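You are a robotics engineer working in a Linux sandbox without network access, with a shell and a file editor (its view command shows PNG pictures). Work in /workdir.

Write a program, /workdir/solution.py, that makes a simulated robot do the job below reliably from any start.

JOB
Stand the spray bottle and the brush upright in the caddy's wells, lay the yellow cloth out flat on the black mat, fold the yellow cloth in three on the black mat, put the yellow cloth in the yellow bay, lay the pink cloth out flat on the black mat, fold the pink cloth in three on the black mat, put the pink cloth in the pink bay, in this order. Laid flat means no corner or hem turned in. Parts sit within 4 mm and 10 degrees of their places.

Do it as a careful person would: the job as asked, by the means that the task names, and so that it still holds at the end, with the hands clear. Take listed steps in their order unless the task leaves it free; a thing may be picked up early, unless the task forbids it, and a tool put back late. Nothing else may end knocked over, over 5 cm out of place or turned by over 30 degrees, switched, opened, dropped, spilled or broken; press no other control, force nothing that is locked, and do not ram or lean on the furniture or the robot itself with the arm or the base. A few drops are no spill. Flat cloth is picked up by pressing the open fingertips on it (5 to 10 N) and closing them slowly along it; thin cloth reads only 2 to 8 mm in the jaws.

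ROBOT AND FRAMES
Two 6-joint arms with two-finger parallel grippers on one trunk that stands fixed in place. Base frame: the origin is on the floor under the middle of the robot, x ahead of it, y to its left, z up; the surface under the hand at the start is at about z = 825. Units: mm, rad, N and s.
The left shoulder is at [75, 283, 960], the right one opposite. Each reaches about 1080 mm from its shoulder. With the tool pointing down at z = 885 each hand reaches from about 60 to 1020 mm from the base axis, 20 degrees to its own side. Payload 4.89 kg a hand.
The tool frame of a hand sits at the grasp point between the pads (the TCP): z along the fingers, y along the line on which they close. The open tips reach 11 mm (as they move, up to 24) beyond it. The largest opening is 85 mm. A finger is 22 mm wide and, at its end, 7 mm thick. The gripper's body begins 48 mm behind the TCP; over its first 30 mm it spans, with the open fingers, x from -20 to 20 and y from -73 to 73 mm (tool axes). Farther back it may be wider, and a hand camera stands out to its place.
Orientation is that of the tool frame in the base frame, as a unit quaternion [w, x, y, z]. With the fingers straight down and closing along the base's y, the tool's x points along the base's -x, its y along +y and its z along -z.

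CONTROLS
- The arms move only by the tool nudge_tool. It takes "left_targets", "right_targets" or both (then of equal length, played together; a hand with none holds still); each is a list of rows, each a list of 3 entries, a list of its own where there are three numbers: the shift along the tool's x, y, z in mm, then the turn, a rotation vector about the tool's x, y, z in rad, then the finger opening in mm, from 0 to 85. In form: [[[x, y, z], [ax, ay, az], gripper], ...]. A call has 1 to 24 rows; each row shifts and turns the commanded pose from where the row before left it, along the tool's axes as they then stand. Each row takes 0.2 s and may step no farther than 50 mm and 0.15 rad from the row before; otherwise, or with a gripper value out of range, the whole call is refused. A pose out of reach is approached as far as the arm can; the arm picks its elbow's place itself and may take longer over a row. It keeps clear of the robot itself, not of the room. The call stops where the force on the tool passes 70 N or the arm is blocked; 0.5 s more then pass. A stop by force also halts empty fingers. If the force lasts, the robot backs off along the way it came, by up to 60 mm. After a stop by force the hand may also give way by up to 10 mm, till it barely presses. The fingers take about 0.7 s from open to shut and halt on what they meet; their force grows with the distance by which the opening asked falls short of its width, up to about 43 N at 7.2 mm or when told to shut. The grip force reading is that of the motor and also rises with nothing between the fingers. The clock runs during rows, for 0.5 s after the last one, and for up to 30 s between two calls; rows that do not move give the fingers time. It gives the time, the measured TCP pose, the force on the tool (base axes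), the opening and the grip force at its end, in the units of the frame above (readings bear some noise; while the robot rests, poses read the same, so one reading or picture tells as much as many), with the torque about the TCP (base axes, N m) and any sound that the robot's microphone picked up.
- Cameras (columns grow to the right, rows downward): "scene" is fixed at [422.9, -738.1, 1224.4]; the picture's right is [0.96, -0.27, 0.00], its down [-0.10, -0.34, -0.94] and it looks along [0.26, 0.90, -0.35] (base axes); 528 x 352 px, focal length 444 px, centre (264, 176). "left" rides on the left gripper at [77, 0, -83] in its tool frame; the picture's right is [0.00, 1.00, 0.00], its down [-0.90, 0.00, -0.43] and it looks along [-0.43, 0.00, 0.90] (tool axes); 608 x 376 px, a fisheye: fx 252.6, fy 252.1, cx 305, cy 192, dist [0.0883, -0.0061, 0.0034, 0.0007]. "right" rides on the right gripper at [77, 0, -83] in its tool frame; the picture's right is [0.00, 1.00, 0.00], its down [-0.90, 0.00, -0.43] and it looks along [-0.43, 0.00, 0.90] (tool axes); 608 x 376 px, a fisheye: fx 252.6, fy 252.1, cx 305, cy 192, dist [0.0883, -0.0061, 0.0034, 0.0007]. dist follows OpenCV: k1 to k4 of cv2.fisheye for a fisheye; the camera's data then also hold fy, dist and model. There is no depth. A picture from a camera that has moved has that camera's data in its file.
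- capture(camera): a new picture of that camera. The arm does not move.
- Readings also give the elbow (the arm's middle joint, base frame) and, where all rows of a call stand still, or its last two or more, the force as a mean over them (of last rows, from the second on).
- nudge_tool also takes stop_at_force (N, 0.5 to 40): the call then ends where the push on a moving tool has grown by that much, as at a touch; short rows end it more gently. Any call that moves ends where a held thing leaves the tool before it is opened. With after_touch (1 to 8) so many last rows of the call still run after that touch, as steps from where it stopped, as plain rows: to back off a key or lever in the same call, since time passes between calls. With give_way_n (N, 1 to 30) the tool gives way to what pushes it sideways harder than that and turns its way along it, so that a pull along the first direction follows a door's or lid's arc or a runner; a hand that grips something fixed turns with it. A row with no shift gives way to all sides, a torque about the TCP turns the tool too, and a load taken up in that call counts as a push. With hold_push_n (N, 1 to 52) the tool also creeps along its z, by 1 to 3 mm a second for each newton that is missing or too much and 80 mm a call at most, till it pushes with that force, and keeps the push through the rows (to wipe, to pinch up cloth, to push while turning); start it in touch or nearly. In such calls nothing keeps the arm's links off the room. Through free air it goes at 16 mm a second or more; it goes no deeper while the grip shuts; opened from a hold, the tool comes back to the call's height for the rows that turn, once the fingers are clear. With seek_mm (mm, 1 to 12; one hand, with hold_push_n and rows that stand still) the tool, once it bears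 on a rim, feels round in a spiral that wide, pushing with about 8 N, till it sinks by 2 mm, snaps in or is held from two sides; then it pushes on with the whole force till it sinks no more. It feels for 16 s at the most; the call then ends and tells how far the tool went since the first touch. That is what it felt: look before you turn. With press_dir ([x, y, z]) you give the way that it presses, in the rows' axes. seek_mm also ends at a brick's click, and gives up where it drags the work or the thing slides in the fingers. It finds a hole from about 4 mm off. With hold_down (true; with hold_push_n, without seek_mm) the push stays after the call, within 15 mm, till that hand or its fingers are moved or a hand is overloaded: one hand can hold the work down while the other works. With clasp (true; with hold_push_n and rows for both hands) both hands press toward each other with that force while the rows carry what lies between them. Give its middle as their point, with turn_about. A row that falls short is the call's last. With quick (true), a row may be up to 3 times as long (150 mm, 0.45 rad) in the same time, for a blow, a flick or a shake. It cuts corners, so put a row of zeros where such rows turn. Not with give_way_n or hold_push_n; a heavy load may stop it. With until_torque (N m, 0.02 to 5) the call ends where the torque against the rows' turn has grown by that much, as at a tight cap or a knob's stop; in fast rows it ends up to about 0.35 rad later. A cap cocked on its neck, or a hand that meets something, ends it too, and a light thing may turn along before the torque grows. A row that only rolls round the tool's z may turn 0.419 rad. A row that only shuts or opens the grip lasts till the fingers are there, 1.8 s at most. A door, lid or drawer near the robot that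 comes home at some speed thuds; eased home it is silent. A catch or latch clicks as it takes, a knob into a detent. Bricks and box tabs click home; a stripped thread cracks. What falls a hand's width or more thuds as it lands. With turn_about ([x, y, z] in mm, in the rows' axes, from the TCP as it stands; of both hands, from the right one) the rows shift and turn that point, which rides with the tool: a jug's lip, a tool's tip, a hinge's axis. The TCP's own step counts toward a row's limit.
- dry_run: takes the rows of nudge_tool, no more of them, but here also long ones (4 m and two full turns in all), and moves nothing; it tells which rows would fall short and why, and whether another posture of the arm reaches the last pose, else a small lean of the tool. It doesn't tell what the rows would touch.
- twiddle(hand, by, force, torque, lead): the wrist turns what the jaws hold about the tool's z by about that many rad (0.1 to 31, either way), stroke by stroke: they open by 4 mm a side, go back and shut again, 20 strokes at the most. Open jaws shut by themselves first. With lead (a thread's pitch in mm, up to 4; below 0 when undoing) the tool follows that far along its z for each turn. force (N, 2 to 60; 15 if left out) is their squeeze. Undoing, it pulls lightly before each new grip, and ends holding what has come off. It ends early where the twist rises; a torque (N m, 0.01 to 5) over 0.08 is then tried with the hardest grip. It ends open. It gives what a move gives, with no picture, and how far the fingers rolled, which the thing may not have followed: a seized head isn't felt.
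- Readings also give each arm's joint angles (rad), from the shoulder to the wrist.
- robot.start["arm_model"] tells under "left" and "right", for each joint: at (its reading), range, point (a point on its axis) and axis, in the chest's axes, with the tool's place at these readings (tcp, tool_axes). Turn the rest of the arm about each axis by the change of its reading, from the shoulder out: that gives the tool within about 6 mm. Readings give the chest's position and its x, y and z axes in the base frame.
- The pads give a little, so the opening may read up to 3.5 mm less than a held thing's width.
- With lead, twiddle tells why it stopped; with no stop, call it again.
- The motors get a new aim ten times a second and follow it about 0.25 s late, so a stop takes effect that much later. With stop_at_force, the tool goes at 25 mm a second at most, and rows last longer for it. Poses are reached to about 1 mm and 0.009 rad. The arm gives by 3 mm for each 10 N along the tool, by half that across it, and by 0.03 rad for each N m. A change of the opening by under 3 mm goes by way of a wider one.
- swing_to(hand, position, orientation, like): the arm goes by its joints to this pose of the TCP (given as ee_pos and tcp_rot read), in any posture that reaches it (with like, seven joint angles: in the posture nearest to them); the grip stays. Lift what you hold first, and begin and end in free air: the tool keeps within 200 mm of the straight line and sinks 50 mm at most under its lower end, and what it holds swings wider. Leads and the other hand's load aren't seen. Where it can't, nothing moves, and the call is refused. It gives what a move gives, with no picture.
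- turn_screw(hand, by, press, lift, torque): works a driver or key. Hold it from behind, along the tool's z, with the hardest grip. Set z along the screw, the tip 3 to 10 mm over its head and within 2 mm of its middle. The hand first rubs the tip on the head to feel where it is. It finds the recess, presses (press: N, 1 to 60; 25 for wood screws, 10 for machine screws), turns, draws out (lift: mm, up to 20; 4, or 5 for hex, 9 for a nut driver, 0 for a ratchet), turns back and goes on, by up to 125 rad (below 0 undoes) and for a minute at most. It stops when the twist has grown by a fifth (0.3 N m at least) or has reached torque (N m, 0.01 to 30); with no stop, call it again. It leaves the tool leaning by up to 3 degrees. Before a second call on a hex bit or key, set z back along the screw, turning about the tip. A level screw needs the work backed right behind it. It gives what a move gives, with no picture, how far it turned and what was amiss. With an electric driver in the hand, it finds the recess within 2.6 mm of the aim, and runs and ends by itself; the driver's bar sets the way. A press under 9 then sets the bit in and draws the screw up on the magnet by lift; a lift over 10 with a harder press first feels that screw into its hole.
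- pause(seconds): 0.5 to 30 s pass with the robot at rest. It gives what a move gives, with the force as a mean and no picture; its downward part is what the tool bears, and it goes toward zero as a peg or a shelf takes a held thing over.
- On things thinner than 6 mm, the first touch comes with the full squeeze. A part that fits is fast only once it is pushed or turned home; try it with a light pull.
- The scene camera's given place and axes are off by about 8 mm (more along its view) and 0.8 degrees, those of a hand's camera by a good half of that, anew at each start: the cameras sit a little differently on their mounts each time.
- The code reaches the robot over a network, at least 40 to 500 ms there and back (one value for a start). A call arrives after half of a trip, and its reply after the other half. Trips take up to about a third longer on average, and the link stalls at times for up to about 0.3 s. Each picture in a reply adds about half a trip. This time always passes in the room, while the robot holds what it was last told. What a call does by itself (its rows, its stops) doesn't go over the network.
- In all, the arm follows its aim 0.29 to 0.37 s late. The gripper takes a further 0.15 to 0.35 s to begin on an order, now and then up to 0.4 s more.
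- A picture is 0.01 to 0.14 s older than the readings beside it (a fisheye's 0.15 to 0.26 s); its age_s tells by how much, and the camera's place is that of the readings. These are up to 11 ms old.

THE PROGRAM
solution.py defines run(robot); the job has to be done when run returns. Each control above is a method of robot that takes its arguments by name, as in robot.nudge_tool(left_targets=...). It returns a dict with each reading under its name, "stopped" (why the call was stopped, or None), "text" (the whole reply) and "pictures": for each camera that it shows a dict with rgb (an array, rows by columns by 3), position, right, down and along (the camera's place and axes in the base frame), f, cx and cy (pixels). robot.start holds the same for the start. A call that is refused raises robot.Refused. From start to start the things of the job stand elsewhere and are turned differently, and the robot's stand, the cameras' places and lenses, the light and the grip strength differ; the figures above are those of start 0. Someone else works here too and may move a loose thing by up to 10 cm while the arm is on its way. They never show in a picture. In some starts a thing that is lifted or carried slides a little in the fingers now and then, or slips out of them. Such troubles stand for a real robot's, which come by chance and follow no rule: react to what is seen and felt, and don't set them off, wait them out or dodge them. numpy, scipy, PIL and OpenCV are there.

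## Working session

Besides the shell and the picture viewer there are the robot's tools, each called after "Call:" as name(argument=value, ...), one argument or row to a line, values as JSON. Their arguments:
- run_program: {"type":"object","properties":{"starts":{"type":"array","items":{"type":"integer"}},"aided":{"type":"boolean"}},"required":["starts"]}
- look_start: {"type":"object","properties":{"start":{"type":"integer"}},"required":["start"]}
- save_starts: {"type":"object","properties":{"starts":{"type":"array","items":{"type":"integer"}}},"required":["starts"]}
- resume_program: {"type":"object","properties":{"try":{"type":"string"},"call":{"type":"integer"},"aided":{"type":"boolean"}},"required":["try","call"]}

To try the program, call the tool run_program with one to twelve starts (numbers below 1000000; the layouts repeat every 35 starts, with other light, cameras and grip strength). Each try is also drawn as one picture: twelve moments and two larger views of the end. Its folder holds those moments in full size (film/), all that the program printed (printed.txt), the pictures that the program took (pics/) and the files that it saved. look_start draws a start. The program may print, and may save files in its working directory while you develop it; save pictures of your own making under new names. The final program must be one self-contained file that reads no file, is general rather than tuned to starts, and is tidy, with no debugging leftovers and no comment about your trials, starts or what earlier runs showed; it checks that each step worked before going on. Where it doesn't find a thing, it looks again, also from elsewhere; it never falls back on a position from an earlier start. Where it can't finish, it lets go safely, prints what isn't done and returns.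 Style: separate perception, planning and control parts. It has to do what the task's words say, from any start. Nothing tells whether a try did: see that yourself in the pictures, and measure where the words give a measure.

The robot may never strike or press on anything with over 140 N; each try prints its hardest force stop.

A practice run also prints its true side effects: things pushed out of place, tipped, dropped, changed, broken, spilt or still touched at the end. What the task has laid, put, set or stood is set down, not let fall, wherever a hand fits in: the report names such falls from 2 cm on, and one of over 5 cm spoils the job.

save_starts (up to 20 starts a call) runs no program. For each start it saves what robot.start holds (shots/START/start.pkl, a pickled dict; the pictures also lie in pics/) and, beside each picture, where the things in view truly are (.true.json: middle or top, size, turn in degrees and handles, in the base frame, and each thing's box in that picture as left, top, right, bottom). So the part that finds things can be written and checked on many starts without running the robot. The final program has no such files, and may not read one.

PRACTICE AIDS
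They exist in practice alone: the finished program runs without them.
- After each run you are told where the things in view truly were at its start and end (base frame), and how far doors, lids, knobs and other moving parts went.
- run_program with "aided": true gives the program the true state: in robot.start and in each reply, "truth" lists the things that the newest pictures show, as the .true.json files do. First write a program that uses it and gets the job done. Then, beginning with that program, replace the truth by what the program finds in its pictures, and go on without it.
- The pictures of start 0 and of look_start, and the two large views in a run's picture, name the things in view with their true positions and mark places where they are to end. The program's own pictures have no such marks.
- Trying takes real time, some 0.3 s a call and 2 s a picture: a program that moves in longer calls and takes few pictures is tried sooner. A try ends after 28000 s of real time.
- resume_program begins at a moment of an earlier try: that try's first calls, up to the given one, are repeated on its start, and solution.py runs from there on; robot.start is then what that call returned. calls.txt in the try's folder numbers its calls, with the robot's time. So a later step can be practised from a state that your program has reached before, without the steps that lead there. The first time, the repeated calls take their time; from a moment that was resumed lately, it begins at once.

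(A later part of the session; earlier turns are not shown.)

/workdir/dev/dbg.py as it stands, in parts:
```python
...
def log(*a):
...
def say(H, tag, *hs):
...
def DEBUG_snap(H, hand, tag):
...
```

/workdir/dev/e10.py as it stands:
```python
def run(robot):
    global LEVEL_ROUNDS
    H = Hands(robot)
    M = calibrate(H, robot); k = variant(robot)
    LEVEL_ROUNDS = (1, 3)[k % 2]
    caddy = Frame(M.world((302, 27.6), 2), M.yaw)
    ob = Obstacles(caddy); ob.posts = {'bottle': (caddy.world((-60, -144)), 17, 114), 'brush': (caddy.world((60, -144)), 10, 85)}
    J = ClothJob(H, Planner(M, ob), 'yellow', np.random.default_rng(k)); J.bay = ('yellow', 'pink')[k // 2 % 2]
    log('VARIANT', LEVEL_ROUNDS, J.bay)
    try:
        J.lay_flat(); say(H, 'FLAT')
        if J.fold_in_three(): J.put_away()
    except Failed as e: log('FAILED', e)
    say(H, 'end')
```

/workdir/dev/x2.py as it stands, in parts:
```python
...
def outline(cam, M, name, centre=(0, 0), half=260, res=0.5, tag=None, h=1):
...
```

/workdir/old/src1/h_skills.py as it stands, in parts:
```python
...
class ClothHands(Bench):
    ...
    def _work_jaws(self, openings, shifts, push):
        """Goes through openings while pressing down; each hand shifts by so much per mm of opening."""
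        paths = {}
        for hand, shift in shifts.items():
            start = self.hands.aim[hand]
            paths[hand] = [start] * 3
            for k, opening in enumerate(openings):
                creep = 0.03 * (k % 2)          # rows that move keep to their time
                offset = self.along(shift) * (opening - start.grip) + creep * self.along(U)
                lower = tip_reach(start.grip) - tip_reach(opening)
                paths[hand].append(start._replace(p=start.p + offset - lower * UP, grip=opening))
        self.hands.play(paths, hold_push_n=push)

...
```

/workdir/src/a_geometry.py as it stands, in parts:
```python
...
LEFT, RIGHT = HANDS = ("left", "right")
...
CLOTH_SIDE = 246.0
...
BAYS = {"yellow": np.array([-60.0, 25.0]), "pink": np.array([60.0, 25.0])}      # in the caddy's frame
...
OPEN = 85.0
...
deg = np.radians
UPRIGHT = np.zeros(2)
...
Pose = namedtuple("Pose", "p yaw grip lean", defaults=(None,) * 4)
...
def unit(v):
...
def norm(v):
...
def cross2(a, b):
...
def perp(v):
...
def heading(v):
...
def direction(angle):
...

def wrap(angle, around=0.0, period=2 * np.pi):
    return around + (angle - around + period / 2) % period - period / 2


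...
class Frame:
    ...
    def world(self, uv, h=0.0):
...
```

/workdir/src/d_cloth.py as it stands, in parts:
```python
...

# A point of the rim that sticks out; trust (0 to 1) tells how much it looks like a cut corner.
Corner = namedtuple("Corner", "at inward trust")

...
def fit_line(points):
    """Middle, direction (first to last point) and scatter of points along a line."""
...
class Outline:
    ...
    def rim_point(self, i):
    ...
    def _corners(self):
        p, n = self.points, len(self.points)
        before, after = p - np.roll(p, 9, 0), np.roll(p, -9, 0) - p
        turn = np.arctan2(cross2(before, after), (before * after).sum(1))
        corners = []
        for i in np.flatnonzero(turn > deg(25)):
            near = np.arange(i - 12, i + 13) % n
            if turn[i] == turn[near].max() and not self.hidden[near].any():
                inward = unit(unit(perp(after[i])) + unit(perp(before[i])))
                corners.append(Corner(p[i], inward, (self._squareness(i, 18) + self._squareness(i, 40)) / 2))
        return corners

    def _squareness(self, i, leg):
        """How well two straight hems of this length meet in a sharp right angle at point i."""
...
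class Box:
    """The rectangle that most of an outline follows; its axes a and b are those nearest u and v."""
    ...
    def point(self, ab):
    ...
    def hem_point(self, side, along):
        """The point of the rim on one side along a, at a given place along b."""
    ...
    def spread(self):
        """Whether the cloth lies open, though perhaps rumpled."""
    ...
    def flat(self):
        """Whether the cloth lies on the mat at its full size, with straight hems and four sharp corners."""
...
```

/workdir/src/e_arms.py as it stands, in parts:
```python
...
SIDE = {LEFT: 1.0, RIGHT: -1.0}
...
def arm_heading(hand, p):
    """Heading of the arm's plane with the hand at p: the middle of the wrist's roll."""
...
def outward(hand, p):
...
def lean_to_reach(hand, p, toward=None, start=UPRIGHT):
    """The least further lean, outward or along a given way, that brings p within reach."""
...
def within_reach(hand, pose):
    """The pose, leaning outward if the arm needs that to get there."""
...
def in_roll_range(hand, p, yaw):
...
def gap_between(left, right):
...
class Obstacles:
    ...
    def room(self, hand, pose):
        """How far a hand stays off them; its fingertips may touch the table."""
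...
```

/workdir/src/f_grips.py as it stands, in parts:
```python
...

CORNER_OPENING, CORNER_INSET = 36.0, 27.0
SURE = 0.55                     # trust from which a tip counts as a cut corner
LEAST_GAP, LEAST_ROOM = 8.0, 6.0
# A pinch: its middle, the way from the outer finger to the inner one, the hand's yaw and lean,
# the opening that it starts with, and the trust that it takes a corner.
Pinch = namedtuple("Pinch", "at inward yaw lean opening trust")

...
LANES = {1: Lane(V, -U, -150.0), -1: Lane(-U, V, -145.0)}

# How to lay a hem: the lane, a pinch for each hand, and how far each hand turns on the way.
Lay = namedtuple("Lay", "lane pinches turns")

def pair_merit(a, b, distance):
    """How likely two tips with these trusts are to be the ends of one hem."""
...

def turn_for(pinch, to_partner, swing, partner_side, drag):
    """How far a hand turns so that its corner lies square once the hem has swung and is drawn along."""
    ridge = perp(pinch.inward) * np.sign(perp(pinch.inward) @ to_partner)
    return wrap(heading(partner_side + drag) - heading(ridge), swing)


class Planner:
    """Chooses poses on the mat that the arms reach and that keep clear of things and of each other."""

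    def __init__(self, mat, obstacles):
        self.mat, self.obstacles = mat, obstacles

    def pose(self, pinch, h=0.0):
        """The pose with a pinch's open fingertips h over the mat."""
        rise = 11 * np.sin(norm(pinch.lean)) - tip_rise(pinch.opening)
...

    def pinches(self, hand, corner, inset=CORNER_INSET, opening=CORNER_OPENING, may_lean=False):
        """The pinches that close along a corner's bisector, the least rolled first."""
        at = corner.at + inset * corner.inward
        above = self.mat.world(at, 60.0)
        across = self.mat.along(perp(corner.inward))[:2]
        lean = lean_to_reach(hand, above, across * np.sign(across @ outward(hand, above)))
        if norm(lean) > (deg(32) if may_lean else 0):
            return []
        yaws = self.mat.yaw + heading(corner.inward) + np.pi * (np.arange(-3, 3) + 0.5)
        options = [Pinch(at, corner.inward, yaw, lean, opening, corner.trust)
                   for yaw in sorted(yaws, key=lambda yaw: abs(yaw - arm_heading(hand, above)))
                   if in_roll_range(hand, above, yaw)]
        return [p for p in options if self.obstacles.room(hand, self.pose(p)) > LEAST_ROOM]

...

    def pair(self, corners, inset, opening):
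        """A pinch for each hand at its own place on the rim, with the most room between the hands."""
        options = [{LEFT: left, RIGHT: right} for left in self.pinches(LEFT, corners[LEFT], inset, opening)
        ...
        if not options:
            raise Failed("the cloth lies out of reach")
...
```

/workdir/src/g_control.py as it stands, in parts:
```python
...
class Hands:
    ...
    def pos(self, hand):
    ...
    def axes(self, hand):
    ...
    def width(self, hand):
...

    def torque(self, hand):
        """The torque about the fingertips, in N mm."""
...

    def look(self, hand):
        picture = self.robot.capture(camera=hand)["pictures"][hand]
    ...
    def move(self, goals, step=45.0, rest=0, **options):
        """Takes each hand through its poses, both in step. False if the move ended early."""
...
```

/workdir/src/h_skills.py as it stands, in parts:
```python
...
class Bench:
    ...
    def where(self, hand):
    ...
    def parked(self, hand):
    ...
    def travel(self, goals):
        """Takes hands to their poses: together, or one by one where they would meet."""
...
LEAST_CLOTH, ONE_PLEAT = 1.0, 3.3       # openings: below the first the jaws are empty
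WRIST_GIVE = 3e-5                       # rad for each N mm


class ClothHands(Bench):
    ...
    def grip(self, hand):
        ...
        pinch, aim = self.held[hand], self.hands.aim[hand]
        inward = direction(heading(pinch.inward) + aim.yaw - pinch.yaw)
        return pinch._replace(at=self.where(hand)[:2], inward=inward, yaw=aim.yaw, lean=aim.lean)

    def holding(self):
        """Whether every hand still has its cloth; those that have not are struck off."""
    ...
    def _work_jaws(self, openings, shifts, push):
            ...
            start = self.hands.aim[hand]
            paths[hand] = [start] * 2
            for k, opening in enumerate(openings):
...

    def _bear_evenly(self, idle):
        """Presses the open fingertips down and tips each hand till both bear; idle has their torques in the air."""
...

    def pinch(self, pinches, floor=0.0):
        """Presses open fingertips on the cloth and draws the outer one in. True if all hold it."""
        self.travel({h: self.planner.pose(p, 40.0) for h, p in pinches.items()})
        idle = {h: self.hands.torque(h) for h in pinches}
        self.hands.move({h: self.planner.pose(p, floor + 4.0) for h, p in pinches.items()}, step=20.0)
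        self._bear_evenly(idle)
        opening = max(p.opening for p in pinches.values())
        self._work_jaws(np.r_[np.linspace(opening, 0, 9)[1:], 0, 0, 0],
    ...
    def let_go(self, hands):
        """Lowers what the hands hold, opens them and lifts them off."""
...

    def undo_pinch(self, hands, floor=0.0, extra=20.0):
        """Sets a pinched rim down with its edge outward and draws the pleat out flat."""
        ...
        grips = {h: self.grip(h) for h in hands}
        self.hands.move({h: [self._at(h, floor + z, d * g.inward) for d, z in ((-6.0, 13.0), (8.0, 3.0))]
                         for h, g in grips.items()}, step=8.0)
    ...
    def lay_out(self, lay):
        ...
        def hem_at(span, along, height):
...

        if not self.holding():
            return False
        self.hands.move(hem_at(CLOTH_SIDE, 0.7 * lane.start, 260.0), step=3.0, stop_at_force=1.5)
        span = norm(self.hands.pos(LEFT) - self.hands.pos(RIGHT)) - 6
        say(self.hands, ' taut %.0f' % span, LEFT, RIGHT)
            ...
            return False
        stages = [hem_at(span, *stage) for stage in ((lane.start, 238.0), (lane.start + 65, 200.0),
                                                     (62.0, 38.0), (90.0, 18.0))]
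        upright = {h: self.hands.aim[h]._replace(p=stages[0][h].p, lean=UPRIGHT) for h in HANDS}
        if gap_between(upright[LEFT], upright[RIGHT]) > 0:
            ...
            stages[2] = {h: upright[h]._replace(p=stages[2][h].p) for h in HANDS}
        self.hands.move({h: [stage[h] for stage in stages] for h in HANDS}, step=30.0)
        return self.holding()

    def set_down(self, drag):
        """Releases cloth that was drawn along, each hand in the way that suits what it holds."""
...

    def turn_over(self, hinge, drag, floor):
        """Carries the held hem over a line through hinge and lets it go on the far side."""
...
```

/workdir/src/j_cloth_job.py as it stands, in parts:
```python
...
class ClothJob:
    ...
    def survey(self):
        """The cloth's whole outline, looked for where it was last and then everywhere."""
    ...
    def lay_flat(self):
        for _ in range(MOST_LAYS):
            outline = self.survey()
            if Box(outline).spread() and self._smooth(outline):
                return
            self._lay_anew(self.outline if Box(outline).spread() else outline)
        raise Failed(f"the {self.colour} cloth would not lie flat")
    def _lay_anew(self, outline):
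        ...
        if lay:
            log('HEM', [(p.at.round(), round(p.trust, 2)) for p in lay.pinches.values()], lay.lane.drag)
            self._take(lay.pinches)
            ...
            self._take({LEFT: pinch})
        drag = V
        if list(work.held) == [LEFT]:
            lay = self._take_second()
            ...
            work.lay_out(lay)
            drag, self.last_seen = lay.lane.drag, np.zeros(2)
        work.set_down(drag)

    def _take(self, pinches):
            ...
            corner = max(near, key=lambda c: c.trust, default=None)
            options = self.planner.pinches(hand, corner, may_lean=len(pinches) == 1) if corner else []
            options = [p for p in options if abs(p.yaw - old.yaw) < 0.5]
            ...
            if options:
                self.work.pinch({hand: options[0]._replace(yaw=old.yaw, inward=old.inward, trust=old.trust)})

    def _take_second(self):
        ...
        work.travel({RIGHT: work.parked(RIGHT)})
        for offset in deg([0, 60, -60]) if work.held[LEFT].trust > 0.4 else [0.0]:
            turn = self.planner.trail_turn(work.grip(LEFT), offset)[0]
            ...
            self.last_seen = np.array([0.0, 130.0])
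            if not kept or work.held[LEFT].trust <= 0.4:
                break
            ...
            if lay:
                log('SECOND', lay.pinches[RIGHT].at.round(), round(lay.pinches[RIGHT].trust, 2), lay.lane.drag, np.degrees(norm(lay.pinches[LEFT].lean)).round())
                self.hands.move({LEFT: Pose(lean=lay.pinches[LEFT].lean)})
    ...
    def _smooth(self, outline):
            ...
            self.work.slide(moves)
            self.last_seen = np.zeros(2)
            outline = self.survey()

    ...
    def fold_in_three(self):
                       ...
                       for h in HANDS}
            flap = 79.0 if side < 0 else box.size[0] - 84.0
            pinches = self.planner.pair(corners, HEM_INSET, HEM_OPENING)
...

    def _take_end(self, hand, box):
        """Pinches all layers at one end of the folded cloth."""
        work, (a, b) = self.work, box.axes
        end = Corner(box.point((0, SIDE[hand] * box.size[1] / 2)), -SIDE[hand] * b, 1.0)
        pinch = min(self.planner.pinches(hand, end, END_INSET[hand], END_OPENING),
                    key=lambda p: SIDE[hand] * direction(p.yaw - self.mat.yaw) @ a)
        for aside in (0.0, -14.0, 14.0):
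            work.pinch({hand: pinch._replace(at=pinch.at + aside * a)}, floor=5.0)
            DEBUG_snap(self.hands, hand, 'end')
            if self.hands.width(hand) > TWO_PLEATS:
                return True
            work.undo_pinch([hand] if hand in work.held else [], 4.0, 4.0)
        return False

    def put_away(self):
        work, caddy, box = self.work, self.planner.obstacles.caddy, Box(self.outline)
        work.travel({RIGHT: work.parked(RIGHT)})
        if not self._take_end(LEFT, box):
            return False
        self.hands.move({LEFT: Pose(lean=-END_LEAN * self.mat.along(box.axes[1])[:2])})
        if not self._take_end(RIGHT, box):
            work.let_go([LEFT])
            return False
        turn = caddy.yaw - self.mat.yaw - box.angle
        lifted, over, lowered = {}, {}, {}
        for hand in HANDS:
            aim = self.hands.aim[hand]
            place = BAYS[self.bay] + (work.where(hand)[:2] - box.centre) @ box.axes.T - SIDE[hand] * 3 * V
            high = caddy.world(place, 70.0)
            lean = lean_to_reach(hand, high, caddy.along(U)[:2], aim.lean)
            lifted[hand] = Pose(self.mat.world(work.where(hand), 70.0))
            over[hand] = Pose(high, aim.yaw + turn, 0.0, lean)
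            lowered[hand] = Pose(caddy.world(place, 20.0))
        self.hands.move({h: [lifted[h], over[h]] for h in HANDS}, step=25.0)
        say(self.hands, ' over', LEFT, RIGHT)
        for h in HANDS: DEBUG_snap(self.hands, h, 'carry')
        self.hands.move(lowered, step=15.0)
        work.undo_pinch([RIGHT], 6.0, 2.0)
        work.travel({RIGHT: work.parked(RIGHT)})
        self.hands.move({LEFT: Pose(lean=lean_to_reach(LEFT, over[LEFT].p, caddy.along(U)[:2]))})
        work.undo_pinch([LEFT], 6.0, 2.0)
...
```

```bash
cd /workdir; python3 - <<'E'
def sub(f, *pairs):
    s=open(f).read()
    for a,b in zip(pairs[::2],pairs[1::2]):
        assert a in s, (f,a)
        s=s.replace(a,b)
    open(f,'w').write(s)
def cut(f,a,b,new):
    s=open(f).read(); i=s.index(a); j=s.index(b,i) if b else len(s); open(f,'w').write(s[:i]+new+s[j:])
open('dev/ed.py','w').write('''def sub(f, *pairs):
    s=open(f).read()
    for a,b in zip(pairs[::2],pairs[1::2]):
        assert a in s, (f,a)
        s=s.replace(a,b)
    open(f,'w').write(s)
def cut(f,a,b,new):
    s=open(f).read(); i=s.index(a); j=s.index(b,i) if b else len(s); open(f,'w').write(s[:i]+new+s[j:])
''')
sub('src/a_geometry.py','def wrap(','''def turned(v, angle):
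    return v * np.cos(angle) + perp(v) * np.sin(angle)


def wrap(''')
sub('src/d_cloth.py','''# A point of the rim that sticks out; trust (0 to 1) tells how much it looks like a cut corner.
Corner = namedtuple("Corner", "at inward trust")''','''# A point of the rim that sticks out; trust (0 to 1) tells how much it looks like a cut corner,
# and bends how crooked the rim is after and before it.
Corner = namedtuple("Corner", "at inward trust bends", defaults=((0.0, 0.0),))''',
'''                inward = unit(unit(perp(after[i])) + unit(perp(before[i])))
                corners.append(Corner(p[i], inward, (self._squareness(i, 18) + self._squareness(i, 40)) / 2))''',
'''                inward = unit(perp(unit(p[(i + 20) % n] - p[(i + 3) % n]) + unit(p[i - 3] - p[i - 20])))
                bends = [fit_line(p[(i + s * np.arange(4, 60)) % n])[2] for s in (1, -1)]
                corners.append(Corner(p[i], inward, (self._squareness(i, 18) + self._squareness(i, 40)) / 2, bends))''')
f='src/f_grips.py'
sub(f,'CORNER_OPENING, CORNER_INSET = 36.0, 27.0','CORNER_OPENING, CORNER_LIP, CORNER_MARGIN = 34.0, 7.0, 17.0','SURE = 0.55 ','SURE = 0.58 ',
'''# the opening that it starts with, and the trust that it takes a corner.
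Pinch = namedtuple("Pinch", "at inward yaw lean opening trust")''','''# the opening that it starts with, the trust that it takes a corner, and that corner's bisector.
Pinch = namedtuple("Pinch", "at inward yaw lean opening trust bisector")''',
'''# How to lay a hem: the lane, a pinch for each hand, and how far each hand turns on the way.
Lay = namedtuple("Lay", "lane pinches turns")''','''# How to lay a hem: the lane and, for each hand, its pinch, its turn on the way and the place where it ends.
Lay = namedtuple("Lay", "lane pinches turns ends")''')
cut(f,'def turn_for(','class Planner','''def from_tip(pinch):
    """The way from a corner's tip to the shut jaws, with the cloth laid flat."""
    aside = np.sqrt(2) * pinch.bisector - pinch.inward
    return (CORNER_LIP + CORNER_OPENING) * pinch.inward + CORNER_MARGIN * aside


''')
cut(f,'    def pinches(','    def pair(','''    def pinches(self, hand, rim, inset, opening, may_lean=False):
        """The pinches that close square to the rim at a point, the least rolled first."""
        at = rim.at + inset * rim.inward
        above = self.mat.world(at, 60.0)
        across = self.mat.along(perp(rim.inward))[:2]
        lean = lean_to_reach(hand, above, across * np.sign(across @ outward(hand, above)))
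        if norm(lean) > (deg(32) if may_lean else 0):
            return []
        yaws = self.mat.yaw + heading(rim.inward) + np.pi * (np.arange(-3, 3) + 0.5)
        options = [Pinch(at, rim.inward, yaw, lean, opening, rim.trust, rim.inward)
                   for yaw in sorted(yaws, key=lambda yaw: abs(yaw - arm_heading(hand, above)))
                   if in_roll_range(hand, above, yaw)]
        return [p for p in options if self.obstacles.room(hand, self.pose(p)) > LEAST_ROOM]

    def corner_pinches(self, hand, corner, may_lean=False):
        """The pinches that close along either hem of a corner, as cloth pleats best that way."""
        options = []
        for side, bend in zip((-1, 1), corner.bends):
            along, aside = turned(corner.inward, side * deg(45)), turned(corner.inward, -side * deg(45))
            rim = Corner(corner.at + CORNER_MARGIN * aside, along, corner.trust - 0.02 * min(bend, 4))
            options += [pinch._replace(bisector=corner.inward) for pinch in
                        self.pinches(hand, rim, CORNER_LIP + CORNER_OPENING / 2, CORNER_OPENING, may_lean)]
        return options

    def single(self, outline, rng):
        """The left hand's pinch that most likely takes a corner; None if it reaches no rim."""
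        options = []
        for corner in outline.corners:
            options += self.corner_pinches(LEFT, corner, True) if corner.trust > 0.25 else []
        rims = [outline.rim_point(i) for i in range(0, len(outline.points), 30) if not outline.hidden[i]]
        for rim in outline.corners + rims:
            options += self.pinches(LEFT, rim._replace(trust=0.0), 30.0, 40.0, True)

        def merit(pinch):
            return (pinch.trust + norm(pinch.at - outline.centre) / 600 - norm(pinch.lean) / 3
                    - self.trail_turn(pinch)[1] + rng.uniform(0, 0.04))
        return max(options, key=merit, default=None)

    def trail_turn(self, pinch, offset=0.0):
        """The left hand's turn that lets the cloth trail behind its corner, and its cost."""
        best = heading(-V) - heading(pinch.bisector) + offset
        turns = [(wrap(best) + k * np.pi, 0.3 * (k % 2)) for k in range(-2, 3)]
        return min(((turn, cost + 0.02 * abs(turn)) for turn, cost in turns
                    if all(in_roll_range(LEFT, self.mat.world((0, v)), pinch.yaw + turn) for v in (-110, 250))),
                   key=lambda option: option[1])

    def hem(self, outline, rng):
        """The lay that starts with pinching two sure corners of one hem; None if there is none."""
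        sure = [corner for corner in outline.corners if corner.trust > SURE]
        pairs = [(pair_merit(a.trust, b.trust, norm(a.at - b.at)) * rng.uniform(0.85, 1.15), a, b)
                 for a in sure for b in sure]
        for merit, a, b in sorted(pairs, key=lambda pair: -pair[0]):
            lay = merit > 0.25 and self.lay(self.corner_pinches(LEFT, a), self.corner_pinches(RIGHT, b))
            if lay:
                return lay
        return None

    def second(self, outline, held):
        """The lay that starts with the right hand taking the next corner to the left hand's."""
        tip = held.at - from_tip(held)
        merits = [(pair_merit(1.0, corner.trust, norm(corner.at - tip)), corner) for corner in outline.corners]
        for merit, corner in sorted(merits, key=lambda option: -option[0]):
            toward = self.mat.along(unit(corner.at - held.at))[:2]
            leaning = [held._replace(lean=angle * toward) for angle in deg([0, 14, 28])]
            lay = merit > SURE and self.lay(leaning, self.corner_pinches(RIGHT, corner))
            if lay:
                return lay
        return None

    def lay(self, lefts, rights):
        """Chooses among each hand's pinches, and the lane that keeps the cloth's upper face up."""
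        best = (-np.inf, None)
        for left in lefts:
            for right in rights:
                pinches, hem = {LEFT: left, RIGHT: right}, left.at - right.at
                lane = LANES[1 if cross2(hem, left.bisector + right.bisector) > 0 else -1]
                swing = wrap(heading(lane.left) - heading(hem))
                corners = {h: SIDE[h] * lane.left + lane.drag for h in HANDS}
                turns = {h: wrap(heading(-corners[h]) - heading(pinches[h].bisector), swing) for h in HANDS}
                ends = {h: corners[h] * CLOTH_SIDE / 2 + turned(from_tip(pinches[h]), turns[h]) for h in HANDS}
                places = {h: [self.mat.world(ends[h] - t * lane.drag) for t in (240, 0)] for h in HANDS}
                if abs(wrap(self.mat.yaw + heading(hem) - np.pi / 2)) > deg(100) or not all(
                        in_roll_range(h, p, pinches[h].yaw + turns[h]) for h in HANDS for p in places[h]):
                    continue
                gaps = [gap_between(self.pose(left), self.pose(right, h)) for h in (0.0, 40.0)]
                for t in (0.0, 0.33, 0.67, 1.0):
                    gaps.append(gap_between(*(Pose(places[h][1], pinches[h].yaw + swing * (1 - t) + turns[h] * t,
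                                                   0.0, UPRIGHT) for h in HANDS)))
                rolled = sum(abs(pinches[h].yaw - arm_heading(h, places[h][1])) for h in HANDS)
                along_hem = sum(abs(turned(pinches[h].inward, turns[h]) @ lane.left) for h in HANDS)
                merit = min(min(gaps), 20.0) - rolled - 30 * norm(left.lean) + ALONG_HEM * along_hem
                if min(gaps) > LEAST_GAP and merit > best[0]:
                    best = (merit, Lay(lane, pinches, turns, ends))
        return best[1]

''')
f='src/h_skills.py'
cut(f,'    def _bear_evenly(','    def pinch(','')
sub(f,'''        idle = {h: self.hands.torque(h) for h in pinches}
''','','''        self._bear_evenly(idle)
''','','WRIST_GIVE = 3e-5                       # rad for each N mm\n','','paths[hand] = [start] * 2','paths[hand] = [start] * 3',
'''        inward = direction(heading(pinch.inward) + aim.yaw - pinch.yaw)
        return pinch._replace(at=self.where(hand)[:2], inward=inward, yaw=aim.yaw, lean=aim.lean)''','''        return pinch._replace(at=self.where(hand)[:2], inward=turned(pinch.inward, aim.yaw - pinch.yaw), yaw=aim.yaw,
                              lean=aim.lean, bisector=turned(pinch.bisector, aim.yaw - pinch.yaw))''',
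'((-6.0, 13.0), (8.0, 3.0))','((0.0, 11.0), (8.0, 3.0))','extra=20.0','extra=14.0',
'''        stages = [hem_at(span, *stage) for stage in ((lane.start, 238.0), (lane.start + 65, 200.0),
                                                     (62.0, 38.0), (90.0, 18.0))]
''','''        middle, across = (lay.ends[LEFT] + lay.ends[RIGHT]) / 2, unit(lay.ends[LEFT] - lay.ends[RIGHT])
        stages = [hem_at(span, lane.start, 238.0), hem_at(span, lane.start + 65, 200.0)]
        stages += [{h: Pose(world(middle + SIDE[h] * span / 2 * across - short * lane.drag, height)) for h in HANDS}
                   for short, height in ((30.0, 38.0), (0.0, 16.0))]
''','hem_at(CLOTH_SIDE, 0.7','hem_at(CLOTH_SIDE + 10, 0.7',"stop_at_force=1.5","stop_at_force=1.2","- self.hands.pos(RIGHT)) - 6","- self.hands.pos(RIGHT)) - 7")
cut(f,'    def set_down(','    def turn_over(','''    def set_down(self):
        """Releases cloth that was drawn along: a single pleat is drawn flat, a bunch is let go."""
        if len(self.held) == 2 and gap_between(*(self.hands.aim[h]._replace(lean=UPRIGHT) for h in HANDS)) < 2:
            self._release([RIGHT])
            self.travel({RIGHT: self.parked(RIGHT)})
        self._release(list(self.held))

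    def _release(self, hands):
        if any(self.hands.aim[h].lean.any() for h in hands):
            self.hands.move({h: Pose(lean=UPRIGHT) for h in hands})
        self.undo_pinch([h for h in hands if self.hands.width(h) < ONE_PLEAT or self.held[h].trust > SURE])
        self.let_go([h for h in hands if h in self.held])

''')
sub(f,'''        if not self.holding():
            return False
        self.hands.move(hem_at(CLOTH''','''        if self.holding():
            self.hands.move(hem_at(CLOTH''','''        if not self.holding():
            return False
        middle''','''        middle''','''        self.hands.move({h: [stage[h] for stage in stages] for h in HANDS}, step=30.0)
        return self.holding()''','''        for _ in HANDS:
            if self.hands.move({h: [stage[h] for stage in stages] for h in HANDS}, step=30.0):
                break
            stages = [stage for stage in stages if stage[LEFT].p[2] < self.hands.aim[LEFT].p[2]] or stages[-1:]
        return self.holding()''')
cut('src/g_control.py','    def torque(','    def look(','')
f='src/j_cloth_job.py'
sub(f,'''        drag = V
''','','''            drag, self.last_seen = lay.lane.drag, np.zeros(2)
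        work.set_down(drag)''','''            self.last_seen = np.zeros(2)
        work.set_down()''','self.planner.pinches(hand, corner, may_lean=len(pinches) == 1)','self.planner.corner_pinches(hand, corner, len(pinches) == 1)',
'options[0]._replace(yaw=old.yaw, inward=old.inward, trust=old.trust)','old._replace(at=options[0].at + 3 * old.inward)','trust > 0.4 else','trust > 0.5 else','trust <= 0.4','trust <= 0.5',
"for p in lay.pinches.values()], lay.lane.drag)","for p in lay.pinches.values()], lay.lane.drag, kinds(lay))","lay.lane.drag, np.degrees","lay.lane.drag, kinds(lay), np.degrees",
'''            outline = self.survey()
            if Box(outline).spread() and''','''            outline = self.survey()
            if self.hands.reading['t'] > T_CAP and not Box(outline).spread(): break
            if Box(outline).spread() and''','''            self._lay_anew(self.outline''','''            if self.hands.reading['t'] > T_CAP: break
            self._lay_anew(self.outline''','flap = 79.0 if side < 0 else box.size[0] - 84.0','flap = 78.0 if side < 0 else box.size[0] - 84.0')
cut(f,'    def _take_end(',None,'''    def _take_end(self, hand, box):
        work, (a, b) = self.work, box.axes
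        end = Corner(box.point((0, SIDE[hand] * box.size[1] / 2)), -SIDE[hand] * b, 1.0)
        pinch = min(self.planner.pinches(hand, end, 19.0, 44.0), key=lambda p: SIDE[hand] * direction(p.yaw - self.mat.yaw) @ a)
        work.pinch({hand: pinch._replace(lean=0.09 * self.mat.along(pinch.inward)[:2])}, floor=5.0)
        self.hands.move({hand: Pose(lean=UPRIGHT)})

    def _take_strip(self, box, how):
        work, (a, b) = self.work, box.axes
        log('STRIP', how)
        if how == 'end':
            work.travel({RIGHT: work.parked(RIGHT)})
            for h in HANDS: self._take_end(h, box)
        else:
            pinches = {}
            for h in HANDS:
                rim = Corner(box.hem_point(-1, SIDE[h] * (box.size[1] / 2 - 28)), a, 1.0)
                pinches[h] = min(self.planner.pinches(h, rim, 20 + {'on': 7.0, 'scoop': -1.0}[how], 40.0), key=lambda p: direction(p.yaw - self.mat.yaw) @ b)
                pinches[h] = pinches[h]._replace(lean=0.03 * self.mat.along(a)[:2])
            work.pinch(pinches, floor=5.0)
            self.hands.move({h: Pose(lean=UPRIGHT) for h in HANDS})
        for h in HANDS: DEBUG_snap(self.hands, h, how)
        return min(self.hands.width(h) for h in HANDS) > 3.0

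    def put_away(self, hows):
        work, caddy = self.work, self.planner.obstacles.caddy
        for how in hows:
            box = Box(self.outline)
            if self._take_strip(box, how): break
            work.undo_pinch(list(work.held), 4.0, 2.0)
            self.outline = self.survey()
        else:
            return False
        turn = caddy.yaw - self.mat.yaw - box.angle
        lifted, over, lowered = {}, {}, {}
        for hand in HANDS:
            aim = self.hands.aim[hand]
            place = BAYS[self.bay] + (work.where(hand)[:2] - box.centre) @ box.axes.T - SIDE[hand] * 2 * V
            ahead = 0 * U if how == 'end' else 28 * U
            high = caddy.world(place + ahead, 85.0)
            lean = lean_to_reach(hand, caddy.world(place + ahead, 55.0), caddy.along(U)[:2], aim.lean)
            lifted[hand] = Pose(self.mat.world(work.where(hand), 85.0))
            over[hand] = Pose(high, aim.yaw + turn, 0.0, lean)
            lowered[hand] = [Pose(caddy.world(place + ahead, 48.0)), Pose(caddy.world(place, 18.0))]
        self.hands.move({h: [lifted[h], over[h]] for h in HANDS}, step=25.0)
        say(self.hands, ' over', LEFT, RIGHT)
        for h in HANDS: DEBUG_snap(self.hands, h, 'carry')
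        self.hands.move(lowered, step=12.0)
        if any(self.hands.aim[h].lean.any() for h in HANDS):
            for h in HANDS: work.undo_pinch([h], 6.0, -6.0)
        else:
            work.undo_pinch(list(HANDS), 6.0, 0.0)
        work.travel({LEFT: work.parked(LEFT), RIGHT: within_reach(RIGHT, Pose(caddy.world(BAYS[self.bay] + 30 * U, 150.0), caddy.yaw, OPEN, UPRIGHT))})
        cv2.imwrite('bay.jpg', self.hands.look(RIGHT).rgb[..., ::-1])
''')
sub('dev/e10.py','global LEVEL_ROUNDS','global ALONG_HEM','LEVEL_ROUNDS = (1, 3)[k % 2]','ALONG_HEM = (15, -15)[k % 2]',"log('VARIANT', LEVEL_ROUNDS","log('VARIANT', ALONG_HEM","J.put_away()","J.put_away([['on', 'scoop', 'end'], ['scoop', 'on', 'end'], ['end', 'on', 'scoop']][k % 3])",'def run(robot):','''T_CAP = 230
def kinds(lay): return ''.join('Q' if abs(turned(lay.pinches[h].inward, lay.turns[h]) @ lay.lane.left) > 0.7 else 'P' for h in HANDS)
def run(robot):''')
E
dev/b.sh dev/{dbg,x5,e10}.py; for k in 0 1 2 3; do python3 dev/fake.py 7 $k; grep '!!\|SECOND\|FAIL' /tmp/f/log.txt | grep -v SHORT | cut -c1-150; done
```

```text
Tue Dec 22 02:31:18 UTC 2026
calls 69 t 134.30000000000007
SECOND [-84. 102.] 0.97 [-1. -0.] QQ 14.0
calls 70 t 138.00000000000009
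SECOND [-81.  93.] 0.97 [-1. -0.] PP 14.0
calls 76 t 151.80000000000007
SECOND [-84. 102.] 0.97 [-1. -0.] QQ 14.0
calls 70 t 139.00000000000006
SECOND [-81.  93.] 0.97 [-1. -0.] PP 14.0
```

```bash
cd /workdir && ls && ls src dev && wc -l src/*.py dev/*.py solution.py
```

```text
__pycache__
dev
old
pics
runs
shots
solution.py
src
start0
dev:
a.png
b.png
b.sh
build.sh
cam.py
dbg.py
e1.py
e10.py
e2.py
e3.py
e4.py
e5.py
e6.py
e7.py
e8.py
e9.py
ed.py
fake.py
lib0.py
lib1.py
load.py
logs.sh
m_left0.png
m_left1.png
m_left2.png
m_right0.png
m_right1.png
m_right2.png
m_scene0.png
m_scene1.png
m_scene2.png
mont.py
pinchstat.py
short.sh
summ.py
summ.txt
summ2.py
t1.py
t2.py
t3.py
top_01.jpg
top_a.png
top_b.png
top_c.png
tops.py
v.png
x1.py
x2.py
x3.py
x4.py
x5.py

src:
a_geometry.py
b_camera.py
d_cloth.py
e_arms.py
f_grips.py
g_control.py
h_skills.py
j_cloth_job.py
   110 src/a_geometry.py
   168 src/b_camera.py
   168 src/d_cloth.py
    91 src/e_arms.py
   189 src/f_grips.py
   111 src/g_control.py
   245 src/h_skills.py
   213 src/j_cloth_job.py
    37 dev/cam.py
    50 dev/dbg.py
    33 dev/e1.py
    16 dev/e10.py
    17 dev/e2.py
    38 dev/e3.py
    51 dev/e4.py
    53 dev/e5.py
    19 dev/e6.py
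    28 dev/e7.py
    51 dev/e8.py
   135 dev/e9.py
     8 dev/ed.py
    50 dev/fake.py
    66 dev/lib0.py
    84 dev/lib1.py
    14 dev/load.py
    12 dev/mont.py
    15 dev/pinchstat.py
    16 dev/summ.py
     9 dev/summ2.py
    12 dev/t1.py
     4 dev/t2.py
    12 dev/t3.py
    12 dev/tops.py
    37 dev/x1.py
    61 dev/x2.py
    31 dev/x3.py
   124 dev/x4.py
    11 dev/x5.py
  1372 solution.py
  3773 total
```

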